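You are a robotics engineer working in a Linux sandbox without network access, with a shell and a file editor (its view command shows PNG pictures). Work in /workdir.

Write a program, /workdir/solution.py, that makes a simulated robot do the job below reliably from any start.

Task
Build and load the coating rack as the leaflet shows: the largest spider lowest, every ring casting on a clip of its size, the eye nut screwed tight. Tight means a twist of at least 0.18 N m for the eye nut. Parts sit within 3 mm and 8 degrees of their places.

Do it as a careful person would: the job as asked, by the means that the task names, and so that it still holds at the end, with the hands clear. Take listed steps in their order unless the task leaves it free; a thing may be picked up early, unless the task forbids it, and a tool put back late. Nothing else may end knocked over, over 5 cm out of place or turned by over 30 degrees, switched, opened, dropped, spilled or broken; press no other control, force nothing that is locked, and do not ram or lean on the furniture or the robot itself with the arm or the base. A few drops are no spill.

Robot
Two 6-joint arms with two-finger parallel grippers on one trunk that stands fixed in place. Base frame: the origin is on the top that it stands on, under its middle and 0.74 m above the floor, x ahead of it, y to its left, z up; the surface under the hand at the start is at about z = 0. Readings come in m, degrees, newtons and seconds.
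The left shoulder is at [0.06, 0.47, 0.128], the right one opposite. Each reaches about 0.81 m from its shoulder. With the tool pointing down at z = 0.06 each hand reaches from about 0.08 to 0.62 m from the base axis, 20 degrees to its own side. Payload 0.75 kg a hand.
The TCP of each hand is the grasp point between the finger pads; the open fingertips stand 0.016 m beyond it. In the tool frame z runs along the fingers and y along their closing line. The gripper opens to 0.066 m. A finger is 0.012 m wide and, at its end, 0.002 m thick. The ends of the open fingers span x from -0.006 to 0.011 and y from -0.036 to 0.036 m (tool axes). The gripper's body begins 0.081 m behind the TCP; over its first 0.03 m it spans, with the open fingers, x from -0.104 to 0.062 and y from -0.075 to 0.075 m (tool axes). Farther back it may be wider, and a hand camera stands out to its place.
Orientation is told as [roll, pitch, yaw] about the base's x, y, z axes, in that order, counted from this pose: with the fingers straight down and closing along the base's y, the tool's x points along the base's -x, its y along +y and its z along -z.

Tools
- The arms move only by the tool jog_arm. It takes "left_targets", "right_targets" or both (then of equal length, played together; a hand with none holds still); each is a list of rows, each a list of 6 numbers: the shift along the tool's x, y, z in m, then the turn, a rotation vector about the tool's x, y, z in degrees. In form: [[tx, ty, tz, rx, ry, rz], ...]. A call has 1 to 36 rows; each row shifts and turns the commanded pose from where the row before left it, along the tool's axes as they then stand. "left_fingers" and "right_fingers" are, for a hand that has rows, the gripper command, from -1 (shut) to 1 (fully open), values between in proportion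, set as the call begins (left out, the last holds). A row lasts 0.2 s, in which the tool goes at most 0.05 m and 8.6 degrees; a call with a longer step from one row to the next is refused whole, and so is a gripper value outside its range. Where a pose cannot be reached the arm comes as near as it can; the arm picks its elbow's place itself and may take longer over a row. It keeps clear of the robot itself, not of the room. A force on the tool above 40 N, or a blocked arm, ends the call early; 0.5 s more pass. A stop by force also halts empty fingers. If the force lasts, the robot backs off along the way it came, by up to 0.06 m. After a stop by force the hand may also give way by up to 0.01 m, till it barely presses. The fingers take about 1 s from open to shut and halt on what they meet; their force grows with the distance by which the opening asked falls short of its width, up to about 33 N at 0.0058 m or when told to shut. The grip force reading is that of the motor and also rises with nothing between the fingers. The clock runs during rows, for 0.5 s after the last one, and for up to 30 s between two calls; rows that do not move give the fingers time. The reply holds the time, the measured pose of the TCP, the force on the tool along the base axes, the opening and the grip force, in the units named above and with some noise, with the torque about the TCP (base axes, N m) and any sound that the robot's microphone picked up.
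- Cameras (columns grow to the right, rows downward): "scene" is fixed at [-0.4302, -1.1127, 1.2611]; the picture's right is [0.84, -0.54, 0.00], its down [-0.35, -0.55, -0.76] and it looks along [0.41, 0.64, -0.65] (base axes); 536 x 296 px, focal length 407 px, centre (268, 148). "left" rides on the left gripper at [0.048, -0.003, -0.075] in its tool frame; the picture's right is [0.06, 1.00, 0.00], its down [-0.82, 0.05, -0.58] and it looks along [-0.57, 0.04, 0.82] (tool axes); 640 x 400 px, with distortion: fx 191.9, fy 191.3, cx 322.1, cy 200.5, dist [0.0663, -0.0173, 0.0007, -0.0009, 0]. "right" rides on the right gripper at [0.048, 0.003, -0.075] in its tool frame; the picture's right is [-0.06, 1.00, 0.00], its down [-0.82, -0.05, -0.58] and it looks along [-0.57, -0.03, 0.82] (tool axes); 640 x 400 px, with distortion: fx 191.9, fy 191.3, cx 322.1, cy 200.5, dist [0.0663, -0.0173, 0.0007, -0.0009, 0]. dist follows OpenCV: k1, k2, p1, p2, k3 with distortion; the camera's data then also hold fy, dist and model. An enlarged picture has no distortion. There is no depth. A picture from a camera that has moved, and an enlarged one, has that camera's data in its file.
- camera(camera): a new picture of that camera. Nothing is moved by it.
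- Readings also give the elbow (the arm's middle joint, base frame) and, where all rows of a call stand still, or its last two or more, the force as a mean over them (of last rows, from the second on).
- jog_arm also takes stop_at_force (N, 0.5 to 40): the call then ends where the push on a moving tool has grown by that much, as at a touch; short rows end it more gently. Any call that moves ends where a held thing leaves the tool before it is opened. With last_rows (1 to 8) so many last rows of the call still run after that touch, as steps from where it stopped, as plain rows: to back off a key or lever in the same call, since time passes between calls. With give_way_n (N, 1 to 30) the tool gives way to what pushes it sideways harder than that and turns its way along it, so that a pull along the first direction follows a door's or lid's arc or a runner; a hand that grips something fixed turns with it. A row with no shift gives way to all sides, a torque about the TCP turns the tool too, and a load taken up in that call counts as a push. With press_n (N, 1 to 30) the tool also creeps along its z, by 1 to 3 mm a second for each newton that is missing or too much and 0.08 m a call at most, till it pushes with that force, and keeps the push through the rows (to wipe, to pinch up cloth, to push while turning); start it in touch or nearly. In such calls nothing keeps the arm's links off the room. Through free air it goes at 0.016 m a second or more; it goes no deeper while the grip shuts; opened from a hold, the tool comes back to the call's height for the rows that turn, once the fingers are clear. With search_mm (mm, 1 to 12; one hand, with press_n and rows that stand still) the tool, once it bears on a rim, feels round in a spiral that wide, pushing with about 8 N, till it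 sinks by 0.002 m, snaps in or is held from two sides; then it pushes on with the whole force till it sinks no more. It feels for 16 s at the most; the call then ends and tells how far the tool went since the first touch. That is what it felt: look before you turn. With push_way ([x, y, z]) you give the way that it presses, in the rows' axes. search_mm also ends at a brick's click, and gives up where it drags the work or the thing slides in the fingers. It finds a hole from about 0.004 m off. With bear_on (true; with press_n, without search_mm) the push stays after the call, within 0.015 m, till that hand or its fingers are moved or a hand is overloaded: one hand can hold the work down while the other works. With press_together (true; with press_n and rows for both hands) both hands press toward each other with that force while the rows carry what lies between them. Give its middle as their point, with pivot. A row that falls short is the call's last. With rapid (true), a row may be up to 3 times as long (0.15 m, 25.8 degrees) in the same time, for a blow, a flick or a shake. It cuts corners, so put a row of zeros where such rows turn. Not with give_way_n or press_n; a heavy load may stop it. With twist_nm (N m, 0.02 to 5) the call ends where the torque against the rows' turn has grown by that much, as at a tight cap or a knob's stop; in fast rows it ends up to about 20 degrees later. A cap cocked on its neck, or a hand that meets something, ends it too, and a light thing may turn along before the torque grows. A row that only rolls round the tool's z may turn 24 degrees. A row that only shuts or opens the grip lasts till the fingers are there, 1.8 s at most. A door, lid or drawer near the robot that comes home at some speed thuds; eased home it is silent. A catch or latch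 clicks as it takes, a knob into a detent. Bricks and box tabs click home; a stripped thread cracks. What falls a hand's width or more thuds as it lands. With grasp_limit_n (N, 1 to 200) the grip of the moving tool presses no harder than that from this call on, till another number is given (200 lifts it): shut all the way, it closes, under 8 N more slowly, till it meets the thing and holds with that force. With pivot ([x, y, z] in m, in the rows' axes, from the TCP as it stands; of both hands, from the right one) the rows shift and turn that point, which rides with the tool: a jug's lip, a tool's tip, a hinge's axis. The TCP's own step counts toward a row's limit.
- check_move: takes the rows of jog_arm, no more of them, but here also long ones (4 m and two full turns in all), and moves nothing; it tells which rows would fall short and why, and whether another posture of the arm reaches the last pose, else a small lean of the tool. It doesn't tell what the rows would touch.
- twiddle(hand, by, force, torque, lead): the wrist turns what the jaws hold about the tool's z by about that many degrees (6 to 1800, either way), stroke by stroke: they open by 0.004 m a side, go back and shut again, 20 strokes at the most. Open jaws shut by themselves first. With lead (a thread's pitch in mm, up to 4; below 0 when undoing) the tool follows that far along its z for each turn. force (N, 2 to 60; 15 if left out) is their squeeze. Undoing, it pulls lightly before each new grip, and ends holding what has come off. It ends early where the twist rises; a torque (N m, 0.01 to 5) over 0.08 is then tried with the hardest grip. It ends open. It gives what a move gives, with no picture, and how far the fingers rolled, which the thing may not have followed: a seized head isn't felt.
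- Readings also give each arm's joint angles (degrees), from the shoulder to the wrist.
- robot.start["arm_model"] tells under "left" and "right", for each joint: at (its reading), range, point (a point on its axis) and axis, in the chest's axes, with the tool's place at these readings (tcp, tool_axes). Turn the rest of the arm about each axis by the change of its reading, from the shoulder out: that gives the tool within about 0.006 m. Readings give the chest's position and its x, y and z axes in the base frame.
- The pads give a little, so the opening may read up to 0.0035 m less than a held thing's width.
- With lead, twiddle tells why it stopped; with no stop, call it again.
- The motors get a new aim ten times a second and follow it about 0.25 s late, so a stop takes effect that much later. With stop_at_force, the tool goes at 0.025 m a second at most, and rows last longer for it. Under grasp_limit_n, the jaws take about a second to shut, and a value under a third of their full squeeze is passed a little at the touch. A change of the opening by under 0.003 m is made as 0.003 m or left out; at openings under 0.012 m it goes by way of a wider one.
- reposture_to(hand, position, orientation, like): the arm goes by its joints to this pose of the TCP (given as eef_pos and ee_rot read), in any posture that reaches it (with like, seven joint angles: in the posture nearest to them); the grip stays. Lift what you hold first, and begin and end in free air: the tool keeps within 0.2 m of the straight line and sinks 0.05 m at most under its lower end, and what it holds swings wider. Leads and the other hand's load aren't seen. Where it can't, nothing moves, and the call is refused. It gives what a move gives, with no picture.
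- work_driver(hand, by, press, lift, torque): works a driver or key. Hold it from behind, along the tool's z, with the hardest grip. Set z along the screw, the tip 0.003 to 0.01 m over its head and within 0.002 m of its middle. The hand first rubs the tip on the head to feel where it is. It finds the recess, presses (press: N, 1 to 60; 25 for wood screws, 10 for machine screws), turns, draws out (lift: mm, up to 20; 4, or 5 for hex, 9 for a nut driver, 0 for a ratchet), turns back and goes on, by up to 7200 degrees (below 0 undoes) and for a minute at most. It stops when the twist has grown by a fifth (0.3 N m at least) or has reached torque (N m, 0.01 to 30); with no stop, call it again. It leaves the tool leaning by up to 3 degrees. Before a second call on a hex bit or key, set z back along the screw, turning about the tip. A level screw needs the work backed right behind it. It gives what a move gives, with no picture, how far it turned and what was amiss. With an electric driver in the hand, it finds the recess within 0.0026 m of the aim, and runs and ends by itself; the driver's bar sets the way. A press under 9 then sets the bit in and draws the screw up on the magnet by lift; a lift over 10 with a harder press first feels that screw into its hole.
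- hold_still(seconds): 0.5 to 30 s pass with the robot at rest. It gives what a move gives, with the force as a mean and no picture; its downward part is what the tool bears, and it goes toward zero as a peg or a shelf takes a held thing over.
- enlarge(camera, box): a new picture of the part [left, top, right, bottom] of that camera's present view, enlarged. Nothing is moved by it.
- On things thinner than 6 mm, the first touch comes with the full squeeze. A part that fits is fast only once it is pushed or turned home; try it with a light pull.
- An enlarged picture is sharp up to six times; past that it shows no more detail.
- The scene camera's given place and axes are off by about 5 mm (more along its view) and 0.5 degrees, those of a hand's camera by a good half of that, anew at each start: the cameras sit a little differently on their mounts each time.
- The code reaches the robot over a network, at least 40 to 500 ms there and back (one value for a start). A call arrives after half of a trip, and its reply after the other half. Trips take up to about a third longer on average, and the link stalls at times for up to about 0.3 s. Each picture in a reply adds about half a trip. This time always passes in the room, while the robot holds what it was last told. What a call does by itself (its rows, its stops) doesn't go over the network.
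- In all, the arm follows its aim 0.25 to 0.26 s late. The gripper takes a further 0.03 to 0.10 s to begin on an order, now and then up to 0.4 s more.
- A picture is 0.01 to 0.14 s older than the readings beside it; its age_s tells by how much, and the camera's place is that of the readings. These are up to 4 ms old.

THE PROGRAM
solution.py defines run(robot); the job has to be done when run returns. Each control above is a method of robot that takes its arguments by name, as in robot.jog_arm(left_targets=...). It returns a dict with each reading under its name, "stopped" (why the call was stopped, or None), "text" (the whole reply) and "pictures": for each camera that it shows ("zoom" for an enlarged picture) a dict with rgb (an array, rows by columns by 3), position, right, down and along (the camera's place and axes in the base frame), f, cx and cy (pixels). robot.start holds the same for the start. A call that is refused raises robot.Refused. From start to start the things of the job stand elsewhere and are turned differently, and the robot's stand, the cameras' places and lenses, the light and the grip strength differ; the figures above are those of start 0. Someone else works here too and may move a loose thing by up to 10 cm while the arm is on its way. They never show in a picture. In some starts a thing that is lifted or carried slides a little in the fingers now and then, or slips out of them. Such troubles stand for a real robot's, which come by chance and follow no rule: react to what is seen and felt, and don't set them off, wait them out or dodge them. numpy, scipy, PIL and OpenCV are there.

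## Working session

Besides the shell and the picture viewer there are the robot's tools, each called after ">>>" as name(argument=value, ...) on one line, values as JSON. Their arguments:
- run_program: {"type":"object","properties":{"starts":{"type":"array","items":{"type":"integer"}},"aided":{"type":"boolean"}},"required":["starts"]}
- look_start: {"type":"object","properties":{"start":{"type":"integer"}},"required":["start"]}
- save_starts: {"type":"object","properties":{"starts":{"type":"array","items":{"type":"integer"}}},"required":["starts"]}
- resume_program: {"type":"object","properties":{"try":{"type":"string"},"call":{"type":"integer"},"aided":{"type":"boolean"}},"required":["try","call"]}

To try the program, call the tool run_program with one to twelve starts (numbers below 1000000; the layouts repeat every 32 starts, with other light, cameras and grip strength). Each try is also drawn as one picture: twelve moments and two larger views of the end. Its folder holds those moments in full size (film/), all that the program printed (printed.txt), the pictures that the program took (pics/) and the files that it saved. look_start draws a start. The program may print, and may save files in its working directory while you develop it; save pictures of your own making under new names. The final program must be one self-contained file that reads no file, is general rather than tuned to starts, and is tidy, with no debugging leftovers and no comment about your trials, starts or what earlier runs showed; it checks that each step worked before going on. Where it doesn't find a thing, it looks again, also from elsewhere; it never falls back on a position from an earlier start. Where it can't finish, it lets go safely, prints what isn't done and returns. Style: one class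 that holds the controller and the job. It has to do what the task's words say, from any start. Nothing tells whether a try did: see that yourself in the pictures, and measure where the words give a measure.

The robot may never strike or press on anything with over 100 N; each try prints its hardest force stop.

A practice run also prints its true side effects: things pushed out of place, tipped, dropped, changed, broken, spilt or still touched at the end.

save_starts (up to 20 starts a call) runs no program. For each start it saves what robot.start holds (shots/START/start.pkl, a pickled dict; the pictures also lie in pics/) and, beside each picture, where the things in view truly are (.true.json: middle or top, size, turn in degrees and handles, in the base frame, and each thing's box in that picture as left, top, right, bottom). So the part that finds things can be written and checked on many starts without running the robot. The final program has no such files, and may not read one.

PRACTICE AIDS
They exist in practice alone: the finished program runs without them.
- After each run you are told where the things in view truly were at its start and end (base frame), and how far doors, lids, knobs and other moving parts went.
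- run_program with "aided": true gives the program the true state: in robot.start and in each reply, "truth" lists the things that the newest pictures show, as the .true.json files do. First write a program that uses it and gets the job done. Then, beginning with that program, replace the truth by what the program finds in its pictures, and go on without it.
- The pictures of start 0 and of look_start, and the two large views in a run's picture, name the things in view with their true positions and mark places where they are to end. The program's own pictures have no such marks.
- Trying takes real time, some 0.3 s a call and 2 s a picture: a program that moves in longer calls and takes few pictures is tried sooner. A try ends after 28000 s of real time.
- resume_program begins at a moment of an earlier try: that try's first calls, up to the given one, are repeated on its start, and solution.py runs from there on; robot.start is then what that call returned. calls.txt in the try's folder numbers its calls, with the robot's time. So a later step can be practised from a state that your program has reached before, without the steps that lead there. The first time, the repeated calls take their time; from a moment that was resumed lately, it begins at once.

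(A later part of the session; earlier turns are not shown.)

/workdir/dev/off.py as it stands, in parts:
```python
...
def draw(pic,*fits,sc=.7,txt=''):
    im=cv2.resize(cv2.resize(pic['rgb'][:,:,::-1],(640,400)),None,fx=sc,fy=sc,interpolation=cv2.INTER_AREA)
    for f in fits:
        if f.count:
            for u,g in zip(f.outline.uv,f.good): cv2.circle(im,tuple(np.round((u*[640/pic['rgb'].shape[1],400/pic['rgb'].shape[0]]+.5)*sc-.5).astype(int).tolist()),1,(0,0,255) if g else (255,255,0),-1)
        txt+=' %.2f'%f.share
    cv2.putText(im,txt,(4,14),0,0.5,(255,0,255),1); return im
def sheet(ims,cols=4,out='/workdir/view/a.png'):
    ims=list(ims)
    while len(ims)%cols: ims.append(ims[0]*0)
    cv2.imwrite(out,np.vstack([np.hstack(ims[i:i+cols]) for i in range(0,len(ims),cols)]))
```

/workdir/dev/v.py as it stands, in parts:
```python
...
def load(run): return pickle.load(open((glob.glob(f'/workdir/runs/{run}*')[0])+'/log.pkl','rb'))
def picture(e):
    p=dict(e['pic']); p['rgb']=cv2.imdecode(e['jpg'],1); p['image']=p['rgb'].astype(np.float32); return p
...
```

```bash
cd /workdir; cat src/e_seeing.py
```

```text
    # ------------------------------------------------------------ seeing

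    def camera(self, picture):
        return self.tool(picture['hand'], picture['q']) @ self.mount(picture['hand'])

    def photograph(self, hand, points=None, margin=0.0):
        """A picture by the hand's camera, enlarged on these points if there are any."""
        if points is None:
            picture = self.robot.camera(camera=hand)['pictures'][hand]
        else:
            seen = carried(inv(self.tool(hand) @ self.mount(hand)), points)
            uv = np.clip(project(self.lens[hand], seen), 0, (640, 400))
            border = 3 + margin * self.lens[hand]['f'] / max(np.median(seen[:, 2]), .05)
            half = np.clip(np.max((np.ptp(uv, axis=0) / 2 + border) / (1.6, 1)), 34, 200) * np.array([1.6, 1])
            middle = np.clip((uv.min(0) + uv.max(0)) / 2, half, (640, 400) - half)
            box = np.r_[middle - half, middle + half].round().astype(int).tolist()
            picture = self.robot.enlarge(camera=hand, box=box)['pictures']['zoom']
        q = solve_joints(hand, self.told_camera(picture) @ inv(self.told_mount[hand]))
        return dict(picture, hand=hand, q=q, image=picture['rgb'].astype(np.float32),
                    opening=self.opening(hand))

    def close_up(self, hand, thing, margin):
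        return self.photograph(hand, carried(self.pose_of(thing), thing.shape.edges[:, :3]), margin)

    def pose_of(self, thing):
        for hand in HANDS:
            if self.held[hand] is thing:
                return self.tool(hand) @ thing.grip
        return thing.pose

    def visible_edges(self, picture, thing, pose):
        hand, camera = picture['hand'], self.camera(picture)
        outline = edge_pixels(picture, inv(camera) @ pose, thing.shape.edges)
        points = carried(pose, outline.points)
        others = [moved_balls(other.shape.balls, self.pose_of(other)) for other in self.things
                  if other is not thing and other.kind not in ('tray', 'leaflet')
                  and not (thing.kind == 'post' and other.kind == 'stand')]
        own = moved_balls(thing.shape.balls, pose) * (1, 1, 1, .85)
        in_tool = carried(self.mount(hand) @ inv(camera), points)
        hidden = (behind_balls(points, camera[:3, 3], np.vstack([own] + others))
                  | behind_fingers(in_tool, self.mount(hand)[:3, 3], picture['opening']))
        return thing.shape.edges[in_frame(picture, outline.uv) & ~hidden]

    def measure(self, picture, thing, spread, radius=0.0, yaws=(0.0,), reach=None):
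        """Fits a thing's outline near its expected pose; the fit's share says how well it holds."""
        camera, pose, shape = self.camera(picture), self.pose_of(thing), thing.shape
        edges = self.visible_edges(picture, thing, pose)
        if len(edges) > 5 and (radius or len(yaws) > 1):
            centre = carried(pose, shape.height / 2 * Z)
            pose = best_on_grid(picture, camera, edges, pose, centre, radius, yaws, shape.step)
            edges = self.visible_edges(picture, thing, pose)
        if len(edges) < max(6, .2 * len(shape.edges)):
            return SimpleNamespace(pose=pose, share=0.0, count=0)
        to_room = np.kron(np.eye(2), pose[:3, :3]) / spread[:, None]
        fit = fit_outline(picture, inv(camera) @ pose, edges, to_room.T @ to_room,
                          reach or 1.3 * shape.step)
        fit.pose = camera @ fit.seen
        return fit

    @staticmethod
    def yaws_for(shape, span=np.pi):
        if not shape.symmetry:
            return (0.0,)
        span = min(span, np.pi / shape.symmetry)
        return np.linspace(-span, span, 2 * int(span * shape.radius / shape.step / 1.6) + 3)

    def on_tray(self, points, margin=0.0):
        inside = np.zeros(points.shape[:-1], bool)
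        for tray in self.all_of('tray'):
            inside |= np.all(np.abs(carried(inv(tray.pose), points)[..., :2]) < TRAY_HALF + margin, axis=-1)
        return inside

    def blobs(self, picture, shape, floor):
        """Places at the floor's height where a patch of the shape's colour and size stands out."""
        radius, height = shape.blob
        cell, hand, camera = max(2 * MM, radius / 8), picture['hand'], self.camera(picture)
        middle = self.stand.pose[1, 3] if self.stand else 0
        x, y = np.meshgrid(np.arange(.0, .73, cell), np.arange(-.7, .7, cell) + middle)
        grid = np.dstack([x, y, np.full_like(x, floor + height)])
        seen = carried(inv(camera), grid)
        uv = project(picture, seen)
        clear = in_frame(picture, uv) & ~behind_fingers(
            carried(self.mount(hand), seen), self.mount(hand)[:3, 3], picture['opening'])
        clear &= self.on_tray(grid) == (floor > 0)
        colour = grey_closing(pixels_at(picture['image'], uv) @ shape.colour, int(1.3 * radius / cell))
        means = []
        for sigma in np.array([.6, 1.3]) * radius / cell:
            weight = cv2.GaussianBlur(clear * 1.0, (0, 0), sigma)
            means.append(cv2.GaussianBlur(colour * clear, (0, 0), sigma) / (weight + 1e-6))
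        contrast = (means[0] - means[1]) * clear
        peaks = (contrast == maximum_filter(contrast, int(2.5 * radius / cell))) & (contrast > 2.5)
        return grid[peaks][np.argsort(-contrast[peaks])]

    def explained(self, picture, place):
        """Whether a known thing lies at this place or hides it."""
        balls = self.obstacles(*self.all_of('tray'))
        middles = [self.middle(thing) for thing in self.things if thing.shape.width]
        return (behind_balls(place[None], self.camera(picture)[:3, 3], balls * (1, 1, 1, 1.3))[0]
                or np.min(norm(balls[:, :3] - place, axis=1) - balls[:, 3]) < 4 * MM
                or any(norm(middle - place) < .015 for middle in middles))

    @staticmethod
    def new_thing(kind, pose):
        return SimpleNamespace(kind=kind, shape=SHAPES[kind], pose=pose, grip=None, fitted=False)

    def middle(self, thing):
        return carried(self.pose_of(thing), thing.shape.height / 2 * Z)

    def identify(self, picture, kinds, place, floor, spread):
        """Which of these kinds, lying how, best explains what the picture shows at a place."""
        candidates, sight = [], place - self.camera(picture)[:3, 3]
        for kind in kinds:
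            shape = SHAPES[kind]
            for rest in shape.rests:
                height = floor + carried(rest, shape.height / 2 * Z)[2]
                middle = place + sight * (height - place[2]) / sight[2]
                thing = self.new_thing(kind, flat(*middle[:2], z=floor) @ rest)
                fit = self.measure(picture, thing, spread, 5.5 * shape.step, self.yaws_for(shape))
                thing.pose = fit.pose
                candidates.append((fit.share * min(1, fit.count / len(shape.edges) / .55), thing))
        return max(candidates, key=lambda candidate: candidate[0])

    def all_of(self, *kinds):
        return [thing for thing in self.things if thing.kind in kinds]

    def overlook(self, hand, place):
        """Goes to where the camera sees this part of the table from high above."""
        self.park(OTHER[hand])
        out = np.array([np.clip(place[0] - .05, .2, .34), min(place[1], .45)]) - SHOULDER[hand][:2]
        eye = SHOULDER[hand][:2] + unit(out) * np.clip(norm(out), .22, .38)
        self.travel(hand, facing(np.r_[eye, .40], np.r_[place, 0], 0))
        if not self.held[hand] and self.opening(hand) < FULL_OPENING - 2 * MM:
            self.set_fingers(hand, FULL_OPENING)

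    def scan(self, hand, wanted, spread):
        """Adds what the camera now shows of the wanted things: {kinds that look alike: number}."""
        picture = self.photograph(hand)
        for kinds, number in wanted.items():
            for floor in (RING_ON_TRAY, 0) if kinds[0] in RINGS else (0,):
                places, misses = self.blobs(picture, SHAPES[kinds[len(kinds) // 2]], floor), 0
                for place in places:
                    if len(self.all_of(*kinds)) >= number or misses > 5:
                        break
                    if self.explained(picture, place):
                        continue
                    share, thing = self.identify(picture, kinds, place, floor, spread)
                    if share > .55:
                        close = self.close_up(hand, thing, .015)
                        share, thing = self.identify(close, kinds, self.middle(thing), floor, spread)
                    if share > .74 and not self.explained(picture, self.middle(thing)):
                        self.things.append(thing)
                    else:
                        misses += 1

    def search(self, hands, wanted, first=(), spread=LOOSELY):
        """Looks over the table, from more and more places, until all wanted things are known."""
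        for hand in hands:
            for place in tuple(first) + SEARCH_PLACES[hand]:
                wanted = {kinds: n for kinds, n in wanted.items() if len(self.all_of(*kinds)) < n}
                if not wanted:
                    return
                self.overlook(hand, place)
                self.scan(hand, wanted, spread)
        for kinds, number in wanted.items():
            if len(self.all_of(*kinds)) < number:
                raise RuntimeError(f'could not find every {" or ".join(kinds)}')

    def find_leaflet(self, hand):
        """The leaflet's board stands behind the work, where the gripper's body could meet it."""
        behind = self.stand.pose[:2, 3] + (.2, 0)
        for side in (0, .12, -.12):
            self.overlook(hand, behind + (0, side))
            leaflet = self.new_thing('leaflet', flat(*behind))
            fit = self.measure(self.photograph(hand), leaflet, LOOSELY, .3, np.linspace(-.4, .4, 17))
            if fit.share > .7 and fit.count > .55 * len(leaflet.shape.edges):
                leaflet.pose = fit.pose
                self.things.append(leaflet)
                return
        raise RuntimeError('could not find the leaflet')

    def find_post_turn(self, hand):
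        """Turns the stand's frame to the flats of its square post, as several close looks show them."""
        flange, turns = carried(self.stand.pose, FLANGE_TOP * Z), []

        def awkwardness(pose):
            sight = carried(pose, MOUNT[hand][:3, 3]) - flange
            return norm(sight) + .4 * abs(np.arcsin(unit(sight)[2]) - 58 * DEG)

        for pose in sorted(self.viewpoints(hand, self.stand, 80), key=awkwardness)[:10]:
            self.travel(hand, pose)
            post = self.new_thing('post', self.stand.pose)
            fit = self.measure(self.close_up(hand, post, .006), post, ON_POST, .004, self.yaws_for(post.shape))
            if fit.share > .7 and fit.count > .5 * len(post.shape.edges):
                turns.append(np.exp(4j * yaw_of(fit.pose)))
                agreeing = [other for other in turns if abs(other - turns[-1]) < 4 * 3 * DEG]
                if len(agreeing) == 3:
                    self.stand.pose = flat(*flange[:2], np.angle(sum(agreeing)) / 4)
                    return
        raise RuntimeError('could not see how the post is turned')

    # ------------------------------------------------------------ calibration

    def sighting_model(self, hand, q, pose):
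        """How the errors (18), the thing's place (3) and a look's noise show in its seen pose."""
        tool = np.eye(4) if q is None else self.tool(hand, q)
        camera, back = tool @ self.mount(hand), np.kron(np.eye(2), pose[:3, :3].T)
        axes, lever = camera[:3, :3].T, pose[:3, 3] - camera[:3, 3]
        seat = -back @ np.vstack([np.hstack([axes, 0 * axes]), np.hstack([np.cross(axes, lever), axes])]).T
        joints, sag, noise = np.zeros((6, 6)), np.zeros((6, 6)), np.diag(FINGER_NOISE)
        if q is not None:
            joints = -back @ jacobian(hand, q + self.joint_errors(hand, q), pose[:3, 3])
            sag, noise = joints * gravity_levers(hand, q), seat * LOOK_NOISE
        return inv(camera) @ pose, np.hstack([joints, sag, seat]), back[:, (0, 1, 5)], noise @ noise.T

    def solve_errors(self):
        """Least squares over all sightings, for both arms' errors and the fixtures' places.
        Returns the information matrix."""
        fixtures = [thing for thing in self.things if thing.kind in ('stand', 'tray')]
        for thing in fixtures:
            thing.pose = flat(*thing.pose[:2, 3], yaw_of(thing.pose))
        spread = np.r_[ERROR_SPREAD, ERROR_SPREAD, np.ones(3 * len(fixtures))]
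        for softness in (1e4, 1e3, 100, 30):
            information = np.diag(spread ** -2)
            pull = -information[:, :36] @ np.concatenate([self.errors[hand] for hand in HANDS])
            for hand, q, thing, fit in self.sightings:
                seen, errors, place, noise = self.sighting_model(hand, q, thing.pose if thing else np.eye(4))
                rows = np.zeros((6, len(spread)))
                rows[:, 18 * HANDS.index(hand):][:, :18] = errors
                if thing:
                    rows[:, 36 + 3 * [t is thing for t in fixtures].index(True):][:, :3] = place
                blur = inv(np.eye(6) + fit.information @ noise)
                miss = to_twist(inv(fit.seen) @ seen)
                weight = 1 / (1 + miss @ blur @ fit.information @ miss / softness)
                information += weight * rows.T @ blur @ fit.information @ rows
                pull += weight * rows.T @ blur @ (fit.pull - fit.information @ miss)
            step = np.linalg.solve(information, pull)
            for k, hand in enumerate(HANDS):
                self.errors[hand] += step[18 * k:18 * k + 18]
            for thing, (x, y, yaw) in zip(fixtures, step[36:].reshape(-1, 3)):
                thing.pose = shift(x, y) @ thing.pose @ turn(Z, yaw)
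        return information

    def sight_fingers(self, hand):
        """The fingers' edges against the far wall show how the camera sits on the gripper."""
        self.travel(hand, flat(.45, .94 * SHOULDER[hand][1], z=.37) @ turn(Y, -55 * DEG) @ DOWN)
        for opening in (.025, FULL_OPENING):
            self.set_fingers(hand, opening)
            edges = finger_edges(self.opening(hand))
            picture = self.photograph(hand, carried(self.tool(hand), edges[:, :3]), .008)
            seen = inv(self.mount(hand))
            edges = edges[in_frame(picture, edge_pixels(picture, seen, edges).uv)]
            fit = fit_outline(picture, seen, edges, np.diag(np.repeat([.006, .02], 3) ** -2), .007)
            if fit.share > .75:
                self.sightings.append((hand, None, None, fit))
                self.solve_errors()

    def sight_fixture(self, hand, thing, rough=False):
        picture = self.close_up(hand, thing, .06 if rough else .02)
        fit = self.measure(picture, thing, ROUGHLY, .06 if rough else .018, self.yaws_for(thing.shape, .1))
        if fit.share > .65 and fit.count > .35 * len(thing.shape.edges):
            self.sightings.append((hand, picture['q'], thing, fit))
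            return True
        return False

    def viewpoints(self, hand, thing, number):
        """Random safe poses from which the hand's camera sees a fixture."""
        balls, poses = self.obstacles(), []
        for _ in range(40 * number):
            eye = self.random.uniform((.1, -.3, .2), (.4, .3, .42)) + thing.pose[1, 3] * Y
            target = thing.pose[:3, 3] + self.random.normal(0, .025, 3) + .03 * Z
            pose = facing(eye, target, self.random.uniform(-np.pi, np.pi))
            if (reach_left(hand, pose) > .015 and pose[2, 2] < -.7 and .1 < pose[0, 3] < .4
                    and pose[1, 3] * SENSE[hand] < .1 and abs(pose[1, 3]) < .55
                    and room_around(hand, pose, FULL_OPENING, balls) > .04):
                poses.append(pose)
            if len(poses) == number:
                break
        return poses

    def calibrate(self, hand, fixtures, looks):
        """Looks at the fixtures from the poses that tell most about the arm's errors."""
        self.park(OTHER[hand])
        views = [(thing, pose) for thing in fixtures for pose in self.viewpoints(hand, thing, 60)]
        own, done = slice(18 * HANDS.index(hand), 18 * HANDS.index(hand) + 18), 0
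        for _ in range(2 * looks):
            unsure = inv(self.solve_errors())[own, own]
            if done == looks:
                return

            def gain(view):
                q = solve_joints(hand, view[1])
                _, errors, _, noise = self.sighting_model(hand, q, view[0].pose)
                noise = noise + np.diag(np.array([.0002, .0002, .0005, .002, .002, 1]) ** 2)
                told = np.linalg.slogdet(np.eye(6) + inv(noise) @ errors @ unsure @ errors.T)[1]
                way = np.abs(q - self.joints(hand)).max()
                return told - way * (6 if done < 2 else .3)

            thing, pose = views.pop(int(np.argmax([gain(view) for view in views])))
            self.travel(hand, pose)
            done += self.sight_fixture(hand, thing, rough=done < 3)
        raise RuntimeError(f'could not calibrate the {hand} arm')

    def survey(self):
        """Calibrates both arms and finds everything that the job needs."""
        for hand in HANDS:
            self.travel(hand, shift(z=max(0, .26 - self.tool(hand)[2, 3])) @ self.tool(hand))
            self.park(hand)
        for hand, kind in (('right', 'stand'), ('left', 'tray')):
            self.sight_fingers(hand)
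            self.search([hand], {(kind,): 1}, spread=ROUGHLY)
            self.stand = self.things[0]
            self.sight_fixture(hand, self.things[-1], rough=True)
            self.calibrate(hand, self.all_of('stand', 'tray'), 9)
        self.search(HANDS, {RINGS: 12}, [self.things[-1].pose[:2, 3]])
        near = 'left' if self.stand.pose[1, 3] > 0 else 'right'
        self.find_leaflet(near)
        self.find_post_turn(near)
        self.search(HANDS[::-1], {SPIDERS: 3, ('collar',): 1, ('spacer',): 3, ('nut',): 1})
```

```bash
cd /workdir; cat dev/build.sh dev/wrap.py dev/x1.py dev/x2.py dev/v.py dev/off.py
```

```text
#!/bin/bash
# build.sh [experiment file [run dir, snapshot name]]
cd /workdir
cat src/[a-z]_*.py > dev/core.py
if [ -z "$1" ]; then cp dev/core.py solution.py; else
cat dev/core.py dev/wrap.py $1 > solution.py
if [ -n "$2" ]; then python3 - "$2" "$3" <<'P'
import pickle,sys,base64
e=[e for e in pickle.load(open(sys.argv[1]+'/log.pkl','rb')) if e['kind']=='snap' and e['name']==sys.argv[2]][-1]
open('solution.py','a').write('\nSTATE=%r\nSTATE_N=%d\n'%(base64.b64encode(e['data']),e['n'])); print('resume at call',e['n'])
P
fi; fi
python3 -c "import ast;ast.parse(open('/workdir/solution.py').read())"


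# ---- development wrapper
import pickle, time, traceback, base64, zlib
np.set_printoptions(precision=2,suppress=True,linewidth=170)
class Spy:
    def __init__(s,robot): s.r=robot; s.log=[]; s.n=0; s.start=robot.start; s.Refused=robot.Refused; s.truth=robot.start.get('truth')
    def __getattr__(s,name):
        f=getattr(s.r,name)
        def g(**kw):
            s.n+=1; r=f(**kw); s.truth=r.get('truth') or s.truth
            if name not in ('camera','enlarge'):
                s.log.append(dict(kind='call',n=s.n,name=name,kw=kw,r={k:v for k,v in r.items() if k not in('pictures','truth')}))
                if r.get('stopped') or 'icrophone' in r['text'] or 'sound' in r['text']: print('  #',s.n,name,'STOPPED' if r.get('stopped') else '',r.get('stopped'),[l for l in r['text'].split('\n') if 'sound' in l or 'icrophone' in l])
            return r
        return g
def tw(T): return to_twist(T)*[1e3,1e3,1e3,57.3,57.3,57.3]
class Dev(RackBuilder):
    def photograph(s,hand,*a,**k):
        p=super().photograph(hand,*a,**k); p['n']=s.robot.n
        s.robot.log.append(dict(kind='pic',n=p['n'],pic={k:v for k,v in p.items() if k not in('image','rgb')},jpg=cv2.imencode('.jpg',p['rgb'],[1,97,cv2.IMWRITE_JPEG_SAMPLING_FACTOR,cv2.IMWRITE_JPEG_SAMPLING_FACTOR_444])[1],cam=s.camera(p),truth=s.robot.truth)); return p
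    def measure(s,picture,thing,*a,**k):
        before=s.pose_of(thing); f=super().measure(picture,thing,*a,**k)
        s.robot.log.append(dict(kind='fit',n=picture['n'],what=thing.kind,before=before,pose=f.pose,share=f.share,count=f.count,uv=f.outline.uv.astype('f2') if f.count else None,good=f.good if f.count else None))
        return f
    def settle(s,hand,goal,*a,**k):
        n=s.robot.n; ok=super().settle(hand,goal,*a,**k)
        s.robot.log.append(dict(kind='settle',n=s.robot.n,calls=s.robot.n-n,ok=ok,err=tw(inv(goal)@s.tool(hand)))); return ok
    def snap(s,name):
        d={k:v for k,v in s.__dict__.items() if k not in('robot','reply','lens')}
        d['reply']={k:v for k,v in s.reply.items() if k not in('pictures','truth')}
        d['lens']={h:dict(p,rgb=None) for h,p in s.lens.items()}
        for _,_,_,f in s.sightings: f.outline=f.good=None
        sh=[t.shape for t in s.things]
        for t in s.things: t.shape=None
        s.robot.log.append(dict(kind='snap',n=s.robot.n,name=name,data=zlib.compress(pickle.dumps(d))))
        for t,x in zip(s.things,sh): t.shape=x
    def restore(s,data):
        s.__dict__.update(pickle.loads(zlib.decompress(base64.b64decode(data))))
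        for t in s.things: t.shape=SHAPES[t.kind]
        if not hasattr(s,'reply'): s.reply=s.robot.r.start if 'left_eef_pos' in s.robot.r.start else s.robot.hold_still(seconds=.5)
    def show(s):
        for h in HANDS: e=s.errors[h]; print(h,'off',e[:6]/DEG,'sag',e[6:12],'mount',e[12:]*[1e3,1e3,1e3,57,57,57])
        print('; '.join('%s %s %.0f'%(t.kind,(s.middle(t)*1e3).round().astype(int),yaw_of(t.pose)/DEG) for t in s.things if 'ring' not in t.kind), ''.join(t.kind[0] for t in s.things if 'ring' in t.kind))
def run(robot):
    t=time.process_time()
    if 'STATE' in globals():
        b=Dev.__new__(Dev); b.robot=Spy(robot); b.robot.n=STATE_N; b.restore(STATE)
    else: b=Dev(Spy(robot))
    try: experiment(b)
    except Exception: traceback.print_exc(file=__import__('sys').stdout)
    print('cpu',round(time.process_time()-t),'calls',b.robot.n)
    pickle.dump(b.robot.log,open('log.pkl','wb'))
def experiment(b):
    try: b.survey()
    finally:
        print('; '.join('%s %s %.0f'%(t.kind[:8],(b.middle(t)*1e3).round().astype(int)[:2],yaw_of(t.pose)/DEG) for t in b.things if t.kind in('stand','leaflet','nut')),len(b.things),[round(f.share,2) for h,q,t,f in b.sightings if t is None])
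        b.snap('found')
def experiment(b):
    T=[(n,np.array(c),h,r) for n,c,h,r in [('large spider',(.285,-.225,.01),'right',.09),('medium spider',(.27,-.395,.01),'right',.08),('small spider',(.445,-.205,.01),'right',.065),('spacer',(.395,-.383,.008),'right',.02),('collar',(.43,-.503,.005),'right',.02),('nut',(.43,-.44,.01),'right',.035),('large ring',(.232,.309,.023),'left',.035),('medium ring',(.309,.296,.023),'left',.03),('small ring',(.387,.349,.023),'left',.025),('post',(.311,.011,.02),'right',.025)]]
    for name,c,h,rad in T:
        b.park(OTHER[h]); n=0
        for k in range(400):
            az=b.random.uniform(-np.pi,np.pi); el=[85,60,60,40,40][n]*DEG; d=.15 if rad<.05 else .19
            eye=c+d*np.array([np.cos(az)*np.cos(el),np.sin(az)*np.cos(el),np.sin(el)])
            pose=facing(eye,c,b.random.uniform(-np.pi,np.pi))
            balls=np.vstack([b.obstacles(),moved_balls(SHAPES['leaflet'].balls,flat(.49,-.12))])
            if reach_left(h,pose)>.01 and pose[2,3]>.045 and room_around(h,pose,.066,balls)>.025 and pose[0,3]<.46:
                b.travel(h,pose); b.photograph(h,c+rad*np.array([X,-X,Y,-Y]),.003); b.robot.log[-1]['what']=name; b.robot.log[-1]['c']=c; n+=1
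                if n==5: break
        print(name,n)
"""v.py run  n1,n2,..|a:b  [cols scale] : pictures with their best/last fits;  v.py run list"""
import pickle,sys,cv2,numpy as np,glob
def load(run): return pickle.load(open((glob.glob(f'/workdir/runs/{run}*')[0])+'/log.pkl','rb'))
def picture(e):
    p=dict(e['pic']); p['rgb']=cv2.imdecode(e['jpg'],1); p['image']=p['rgb'].astype(np.float32); return p
if __name__=='__main__':
    L=load(sys.argv[1]); P={e['n']:e for e in L if e['kind']=='pic'}; F={}
    for e in L:
        if e['kind']=='fit': F.setdefault(e['n'],[]).append(e)
    if sys.argv[2]=='list':
        a,b=map(int,sys.argv[3].split(':')) if len(sys.argv)>3 else (0,1e9)
        for n,e in P.items():
            if a<=n<=b:
                fs=sorted(F.get(n,[]),key=lambda f:-f['share'])[:3]
                print(n,e['pic']['hand'][0],'full' if 'dist' in e['pic'] else 'z%.1f'%(e['pic']['f']/192),'; '.join('%s %.2f %d (%.0f,%.0f,%.0f)'%(f['what'],f['share'],f['count'],*f['pose'][:3,3]*1e3) for f in fs))
        sys.exit()
    ns=[]
    for part in sys.argv[2].split(','):
        if ':' in part: a,b=map(int,part.split(':')); ns+=[n for n in P if a<=n<=b]
        else: ns.append(int(part))
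    cols=int(sys.argv[3]) if len(sys.argv)>3 else 3; sc=float(sys.argv[4]) if len(sys.argv)>4 else .8
    ims=[]
    for n in ns:
        im=picture(P[n])['rgb'][:,:,::-1]; im=cv2.copyMakeBorder(im,0,max(0,400-im.shape[0]),0,max(0,640-im.shape[1]),0)[:400,:640]
        im=cv2.resize(im,None,fx=sc,fy=sc,interpolation=cv2.INTER_AREA if sc<1 else cv2.INTER_CUBIC); txt=str(n); done=[]
        for f in sorted(F.get(n,[]),key=lambda f:-f['share']):
            if f['uv'] is None or any(np.linalg.norm(f['pose'][:3,3]-d)<.012 for d in done): continue
            if done and f['share']<.45: continue
            done.append(f['pose'][:3,3]); txt+=' %s %.2f'%(f['what'],f['share'])
            for u,g in zip(f['uv'].astype(float),f['good']): cv2.circle(im,tuple(np.round((u+.5)*sc-.5).astype(int).tolist()),1,(0,0,255) if g else (255,255,0),-1)
        cv2.putText(im,txt,(4,14),0,0.5,(255,0,255),1); ims.append(im)
    while len(ims)%cols: ims.append(ims[0]*0)
    cv2.imwrite('/workdir/view/a.png',np.vstack([np.hstack(ims[i:i+cols]) for i in range(0,len(ims),cols)]))
"""offline helper: a builder restored from a run's snapshot"""
import sys,zlib; sys.path.insert(0,'/workdir/dev')
from v import *
from core import *
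np.set_printoptions(precision=2,suppress=True,linewidth=170)
def tw(T): return to_twist(T)*[1e3,1e3,1e3,57.3,57.3,57.3]
def builder(run,name='found',cls=RackBuilder):
    L=load(run); e=[e for e in L if e['kind']=='snap' and (name is None or e['name']==name)][-1]
    b=cls.__new__(cls); b.__dict__.update(pickle.loads(zlib.decompress(e['data'])))
    for t in b.things: t.shape=SHAPES[t.kind]
    return b,{e['n']:e for e in L if e['kind']=='pic'},L
def draw(pic,*fits,sc=.7,txt=''):
    im=cv2.resize(cv2.resize(pic['rgb'][:,:,::-1],(640,400)),None,fx=sc,fy=sc,interpolation=cv2.INTER_AREA)
    for f in fits:
        if f.count:
            for u,g in zip(f.outline.uv,f.good): cv2.circle(im,tuple(np.round((u*[640/pic['rgb'].shape[1],400/pic['rgb'].shape[0]]+.5)*sc-.5).astype(int).tolist()),1,(0,0,255) if g else (255,255,0),-1)
        txt+=' %.2f'%f.share
    cv2.putText(im,txt,(4,14),0,0.5,(255,0,255),1); return im
def sheet(ims,cols=4,out='/workdir/view/a.png'):
    ims=list(ims)
    while len(ims)%cols: ims.append(ims[0]*0)
    cv2.imwrite(out,np.vstack([np.hstack(ims[i:i+cols]) for i in range(0,len(ims),cols)]))
```

```bash
cd /workdir; python3 dev/v.py 013_start11 list | head -60; python3 - <<'E'
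import sys; sys.path.insert(0,'dev')
from v import *
L=load('013_start11')
print([(e['n'],e.get('what')) for e in L if e['kind']=='pic' and e.get('what') in('nut',)])
E
for s in 4 11 7 13 23 31; do echo $s; python3 dev/v.py 015_start$s list | grep nut; done
```

```text
65 r z2.0 
67 r z2.3 
69 r z1.9 
72 r z2.5 
75 r z2.5 
78 r z2.1 
81 r z2.4 
83 r z2.3 
86 r z2.4 
89 r z2.4 
91 r z2.2 
93 r z2.4 
95 r z2.4 
97 r z2.9 
99 r z2.5 
101 r z5.1 
103 r z5.3 
106 r z5.6 
110 r z5.4 
112 r z5.9 
115 r z5.6 
117 r z5.5 
119 r z5.6 
121 r z5.9 
124 r z6.0 
126 r z3.9 
128 r z3.2 
131 r z4.2 
134 r z4.2 
136 r z3.7 
140 l z3.2 
143 l z3.4 
146 l z3.2 
148 l z4.6 
150 l z5.2 
152 l z3.6 
154 l z4.5 
156 l z4.2 
158 l z4.2 
160 l z4.5 
163 l z4.1 
167 l z4.5 
169 l z4.2 
171 l z5.6 
173 l z5.1 
[(126, 'nut'), (128, 'nut'), (131, 'nut'), (134, 'nut'), (136, 'nut')]
4
90 r full large spider 0.95 144 (287,-375,-1); medium spider 0.94 141 (271,-545,-2); nut 0.85 17 (447,-463,14)
100 r full nut 0.69 22 (318,-298,14); nut 0.56 10 (351,-300,0); collar 0.54 26 (490,-486,-0)
102 r full collar 0.60 29 (490,-486,-0); nut 0.56 41 (645,-577,13); nut 0.51 34 (728,-735,14)
104 r z5.9 nut 0.39 29 (631,-601,14); nut 0.15 9 (645,-593,-0)
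106 r full nut 0.49 18 (528,-554,0); nut 0.40 26 (380,85,0); nut 0.37 10 (312,-325,-0)
108 r full nut 0.72 55 (524,-550,14); nut 0.68 52 (544,-577,13); nut 0.61 46 (657,-568,14)
109 r z5.8 nut 0.43 33 (523,-552,14); nut 0.34 22 (530,-578,-0)
110 r z5.8 nut 0.44 28 (551,-592,-1); nut 0.41 31 (543,-577,13)
111 r z5.9 nut 0.43 33 (650,-569,13); nut 0.23 15 (653,-594,-0)
113 r full nut 0.48 14 (157,440,0); nut 0.43 9 (276,-309,14); nut 0.43 12 (260,-329,0)
115 r full nut 0.63 48 (637,-574,14); nut 0.62 47 (451,-679,13); nut 0.61 46 (536,-579,14)
116 r z6.1 nut 0.50 30 (455,-703,0); nut 0.34 26 (459,-679,13)
117 r z5.9 nut 0.43 29 (538,-603,0); nut 0.41 31 (543,-577,13)
118 r z6.0 nut 0.45 34 (531,-548,12); nut 0.30 20 (533,-580,-0)
119 r z5.9 nut 0.38 25 (644,-592,-1); nut 0.25 17 (663,-566,13)
120 r z5.9 nut 0.13 10 (729,-644,14); nut 0.04 3 (737,-668,0)
122 r full nut 0.56 37 (732,391,14); nut 0.44 19 (158,459,14); nut 0.43 30 (263,301,14)
125 l full nut 0.57 20 (151,458,14); nut 0.44 27 (735,260,0); nut 0.42 16 (150,512,14)
127 l full nut 0.54 37 (719,358,13); nut 0.46 31 (635,324,14); nut 0.46 31 (682,337,14)
129 l full nut 0.43 15 (298,282,14); nut 0.39 26 (685,257,0); nut 0.38 25 (649,323,0)
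131 l full nut 0.84 21 (536,-549,0); nut 0.66 42 (463,-666,14); nut 0.52 15 (566,-545,14)
132 l z6.0 nut 0.88 56 (459,-673,15); nut 0.31 21 (463,-682,-0)
11
100 r full spacer 0.94 45 (429,-326,0); nut 0.68 52 (642,-422,14); nut 0.64 49 (539,-425,14)
102 r z6.0 nut 0.62 47 (418,-422,14); nut 0.44 26 (447,-429,-1)
103 r z5.9 nut 0.43 25 (536,-427,1); nut 0.39 30 (526,-399,13)
104 r z5.9 nut 0.46 35 (547,-425,13); nut 0.32 21 (542,-445,-1)
105 r z5.8 nut 0.41 31 (640,-419,13); nut 0.33 22 (651,-435,0)
106 r z5.8 nut 0.41 31 (656,-381,13); nut 0.30 20 (659,-405,-1)
108 r full nut 0.83 63 (418,-431,13); nut 0.78 59 (527,-398,13); nut 0.72 43 (439,-434,0)
109 r z5.9 nut 0.62 47 (420,-423,13); nut 0.53 31 (437,-428,-0)
110 r z5.9 nut 0.42 32 (525,-395,13); nut 0.41 27 (529,-415,-0)
111 r z6.0 nut 0.51 39 (661,-414,13); nut 0.30 20 (653,-438,-0)
112 r z6.0 nut 0.46 35 (661,-380,15); nut 0.21 14 (666,-404,-0)
114 r full nut 0.61 46 (526,-398,14); nut 0.61 46 (640,-424,14); nut 0.58 44 (539,-426,13)
115 r z6.0 nut 0.37 22 (538,-418,-0); nut 0.37 28 (525,-399,13)
116 r z6.0 nut 0.53 33 (541,-446,0); nut 0.41 31 (538,-420,14)
117 r z5.9 nut 0.37 28 (640,-423,13); nut 0.25 16 (649,-436,-0)
119 r full nut 0.58 44 (416,-431,14); nut 0.41 27 (384,182,-0); nut 0.36 24 (630,439,0)
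120 r z6.0 nut 0.99 75 (415,-430,15); nut 0.44 28 (449,-430,0)
7
110 r full spacer 1.00 48 (450,-597,-0); small spider 0.97 148 (438,-364,1); nut 0.74 43 (448,-542,-0)
114 r z5.9 nut 0.46 30 (449,-540,0); nut 0.29 22 (446,-527,13)
115 r z5.9 nut 0.39 30 (523,-587,14); nut 0.21 14 (525,-603,0)
117 r full nut 0.73 45 (451,-544,-0); nut 0.64 49 (443,-536,13); nut 0.54 20 (274,-577,-0)
118 r z5.9 nut 0.90 56 (450,-544,1); nut 0.38 29 (442,-533,14)
13
94 r full small spider 0.97 148 (437,-361,-0); spacer 0.77 37 (445,-720,0); nut 0.71 12 (621,-626,0)
99 r full nut 0.49 23 (334,-313,0); nut 0.36 12 (326,-285,14); nut 0.36 27 (210,-835,14)
101 r full nut 0.51 39 (482,-600,14); nut 0.50 17 (456,-326,0); nut 0.49 37 (503,-559,13)
103 r full nut 0.62 16 (517,-563,0); nut 0.54 20 (673,333,-0); nut 0.49 23 (678,345,14)
105 r full nut 0.72 49 (457,-615,-0); nut 0.68 52 (472,-594,13); nut 0.68 52 (510,-552,14)
106 r z5.9 nut 0.58 44 (474,-595,12); nut 0.42 28 (455,-616,-0)
107 r z5.9 nut 0.39 30 (642,-578,13); nut 0.18 12 (646,-603,-0)
108 r z5.8 nut 0.41 31 (510,-554,13); nut 0.39 23 (518,-564,0)
109 r z5.8 nut 0.46 29 (537,-598,-0); nut 0.37 28 (530,-582,13)
111 r full nut 0.50 15 (160,435,0); nut 0.38 25 (140,-494,0); nut 0.31 13 (249,40,-0)
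113 r full nut 0.65 37 (464,-623,-0); nut 0.62 47 (627,-580,14); nut 0.58 44 (532,-582,14)
114 r z6.0 nut 0.67 40 (460,-621,-0); nut 0.43 29 (487,-602,12)
115 r z5.9 nut 0.46 35 (525,-585,14); nut 0.34 22 (528,-609,0)
116 r z5.9 nut 0.35 23 (631,-599,0); nut 0.34 23 (646,-573,14)
117 r z6.0 nut 0.39 30 (522,-554,13); nut 0.37 22 (521,-579,-0)
119 r full nut 0.62 41 (735,385,14); nut 0.51 34 (677,338,14); nut 0.38 18 (164,456,14)
120 r z5.8 nut 0.30 20 (717,369,0); nut 0.26 17 (734,388,13)
123 l full nut 0.56 19 (158,508,0); nut 0.53 39 (705,278,14); nut 0.46 31 (639,263,-0)
125 l full nut 0.58 37 (673,253,-0); nut 0.53 36 (723,350,14); nut 0.49 33 (683,330,13)
127 l full nut 0.47 24 (682,265,14); nut 0.46 35 (629,312,14); nut 0.46 35 (695,561,13)
129 l full nut 0.74 35 (516,-553,-0); nut 0.74 31 (546,-559,14); nut 0.60 21 (521,-578,14)
130 l z6.0 nut 0.39 17 (519,-536,13); nut 0.36 18 (516,-552,0)
132 l full nut 0.62 23 (588,466,14); nut 0.56 24 (667,275,14); nut 0.54 22 (634,272,0)
134 l full nut 0.45 33 (658,282,14); nut 0.43 32 (712,238,14); nut 0.41 27 (726,235,0)
136 l full nut 0.39 29 (279,298,13); nut 0.37 27 (703,562,14); nut 0.37 28 (338,277,14)
23
98 r z5.9 nut 0.33 21 (645,-222,-0); nut 0.32 24 (625,-220,13)
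100 r full collar 0.75 36 (404,-373,-0); nut 0.68 40 (481,-332,-0); nut 0.63 48 (528,-342,14)
104 r z5.9 nut 0.58 34 (481,-331,-1); nut 0.28 19 (496,-325,13)
105 r z5.9 nut 0.39 26 (549,-389,-1); nut 0.37 28 (541,-368,14)
106 r z5.8 nut 0.39 26 (648,-380,-0); nut 0.32 22 (668,-356,14)
107 r z5.9 nut 0.44 26 (536,-365,1); nut 0.36 27 (523,-345,14)
109 r full nut 0.71 42 (480,-332,0); nut 0.65 20 (684,-632,14); nut 0.52 33 (697,-631,14)
110 r z5.9 nut 0.49 33 (486,-329,-1); nut 0.35 24 (499,-321,14)
112 r full nut 0.54 33 (481,-331,0); nut 0.53 40 (641,-361,14); nut 0.51 39 (548,-367,13)
114 r full nut 0.69 45 (482,-331,-0); nut 0.55 37 (692,654,14); nut 0.49 37 (474,-324,14)
115 r z6.0 nut 0.86 56 (480,-330,2); nut 0.43 33 (470,-321,13)
31
102 r z5.8 nut 0.37 24 (532,-254,-0); nut 0.28 21 (520,-248,13)
104 r full spacer 0.73 35 (412,-292,-0); collar 0.62 30 (476,-244,-0); nut 0.60 36 (538,-253,0)
108 r full nut 0.63 48 (652,-259,14); nut 0.58 11 (364,-303,0); nut 0.53 34 (556,-306,0)
109 r z6.0 nut 0.46 35 (651,-258,15); nut 0.34 23 (658,-276,-1)
111 r full nut 0.59 45 (531,-248,14); nut 0.59 45 (640,-235,14); nut 0.58 44 (641,-274,14)
112 r z6.0 nut 0.39 30 (545,-276,13); nut 0.36 23 (560,-300,-0)
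113 r z6.0 nut 0.42 32 (540,-245,13); nut 0.37 23 (540,-277,1)
114 r z5.9 nut 0.37 25 (674,-263,13); nut 0.35 23 (653,-288,0)
115 r z5.9 nut 0.33 25 (647,-235,13); nut 0.22 15 (654,-244,0)
117 r full nut 0.70 26 (356,308,14); nut 0.67 51 (531,-245,13); nut 0.59 38 (533,-255,0)
118 r z5.9 nut 0.41 31 (531,-249,12); nut 0.37 24 (542,-257,-0)
120 r full nut 0.79 46 (362,-303,0); nut 0.54 36 (366,-279,14); nut 0.45 15 (722,-282,14)
121 r z5.9 nut 0.44 28 (362,-304,-0); nut 0.18 12 (365,-285,13)
123 r full nut 0.71 53 (671,-267,13); nut 0.68 50 (653,-233,13); nut 0.61 46 (541,-239,14)
124 r z5.9 nut 0.47 36 (524,-244,13); nut 0.39 25 (535,-256,1)
125 r z6.0 nut 0.49 36 (663,-267,14); nut 0.21 14 (674,-285,0)
126 r z6.0 nut 0.44 33 (661,-231,14); nut 0.34 23 (665,-241,-0)
128 r full nut 0.72 48 (671,-242,14); nut 0.65 48 (645,-230,13); nut 0.54 36 (550,-273,13)
129 r z5.9 nut 0.40 27 (658,-238,14); nut 0.28 19 (662,-260,0)
130 r z5.9 nut 0.36 27 (645,-232,14); nut 0.21 13 (666,-237,-0)
132 r full nut 0.64 38 (363,-302,0); nut 0.56 24 (435,322,14); nut 0.56 20 (599,779,-0)
133 r z6.1 nut 0.60 31 (369,-308,0); nut 0.26 20 (376,-271,13)
136 l full nut 0.68 13 (371,-314,-0); nut 0.59 26 (366,-282,13); nut 0.41 17 (151,508,-0)
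138 l full nut 0.37 20 (628,-28,14); nut 0.35 22 (251,-323,-0); nut 0.33 24 (244,-300,14)
140 l full nut 0.75 18 (747,601,14); nut 0.70 14 (579,-7,0); nut 0.68 13 (578,755,-0)
142 l full nut 0.82 51 (368,-298,0); nut 0.61 23 (169,-470,0); nut 0.50 18 (168,-416,14)
143 l z5.9 nut 0.66 41 (368,-295,0); nut 0.37 28 (364,-284,14)
145 l full nut 0.82 23 (573,747,14); nut 0.65 41 (539,-246,-0); nut 0.59 45 (527,-241,14)
146 l z5.9 nut 0.52 38 (541,-228,14); nut 0.45 30 (542,-256,-0)
148 l full nut 0.44 33 (615,582,14); nut 0.43 33 (661,598,14); nut 0.32 17 (263,307,14)
150 l full nut 0.61 40 (671,637,-0); nut 0.54 41 (582,710,13); nut 0.51 34 (704,658,14)
151 l z5.9 nut 0.28 18 (669,636,0); nut 0.21 16 (640,632,14)
```

```bash
cd /workdir; cat > dev/n1.py <<'E'
from off import *
SET=[('013_start11',[126,128,131,134,136]),('015_start4',[116,132]),('015_start11',[102,109,120]),('015_start7',[114,118]),('015_start13',[106,114]),('015_start23',[104,110,115]),('015_start31',[121,133,143])]
if __name__=='__main__':
    ims=[]
    for run,ns in SET:
        L=load(run); P={e['n']:e for e in L if e['kind']=='pic'}
        for n in ns: ims.append(draw(picture(P[n]),sc=.6,txt='%s %d'%(run,n)))
    sheet(ims,4)
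E
cd dev; python3 n1.py
```

```text
(no output)
```

View /workdir/view/a.png

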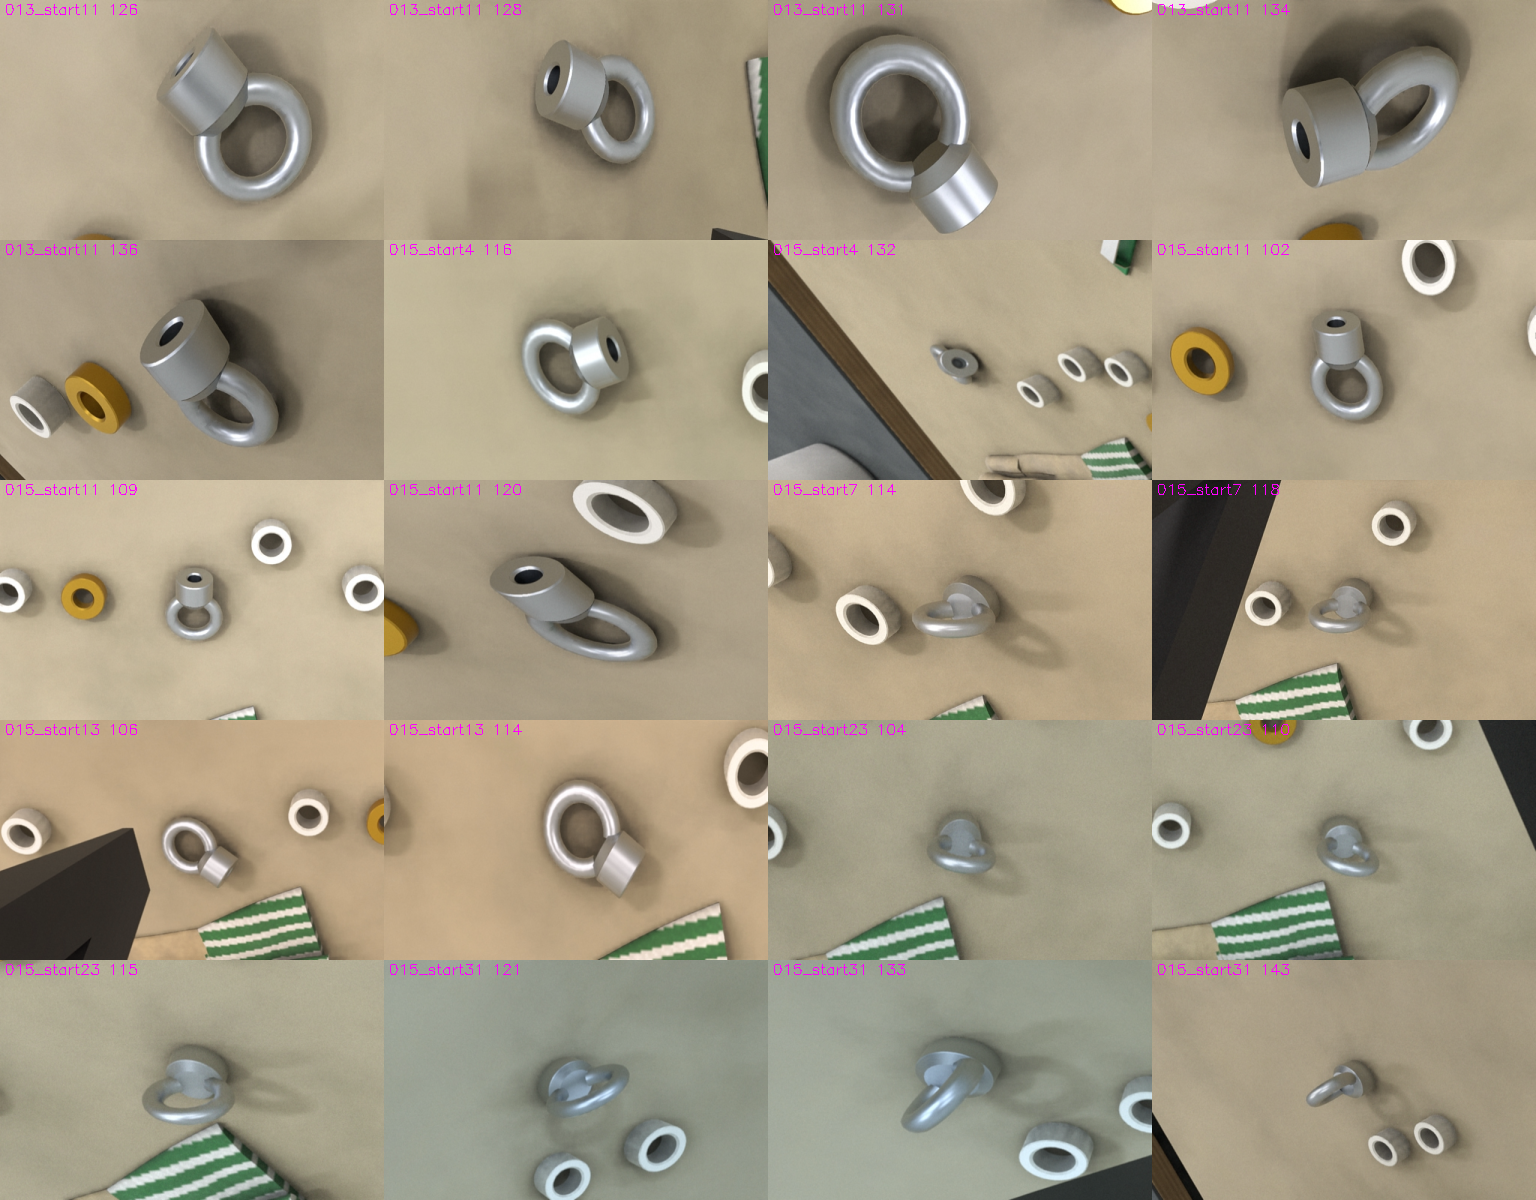

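```bash
cd /workdir/dev; cat > n2.py <<'E'
from n1 import *
ims=[]
for run,ns in SET:
    L=load(run); P={e['n']:e for e in L if e['kind']=='pic'}
    for n in ns:
        p=picture(P[n]); im=p['image']; c=150*np.log((im[...,2]+10)/(im[...,0]+10)); c=cv2.GaussianBlur(c,(0,0),1)
        c=np.clip((c-np.median(c))*3+60,0,255).astype('u1'); p['rgb']=np.dstack([c]*3)
        ims.append(draw(p,sc=.6,txt='%s %d'%(run,n)))
sheet(ims,4)
E
python3 n2.py
```

```text
(no output)
```

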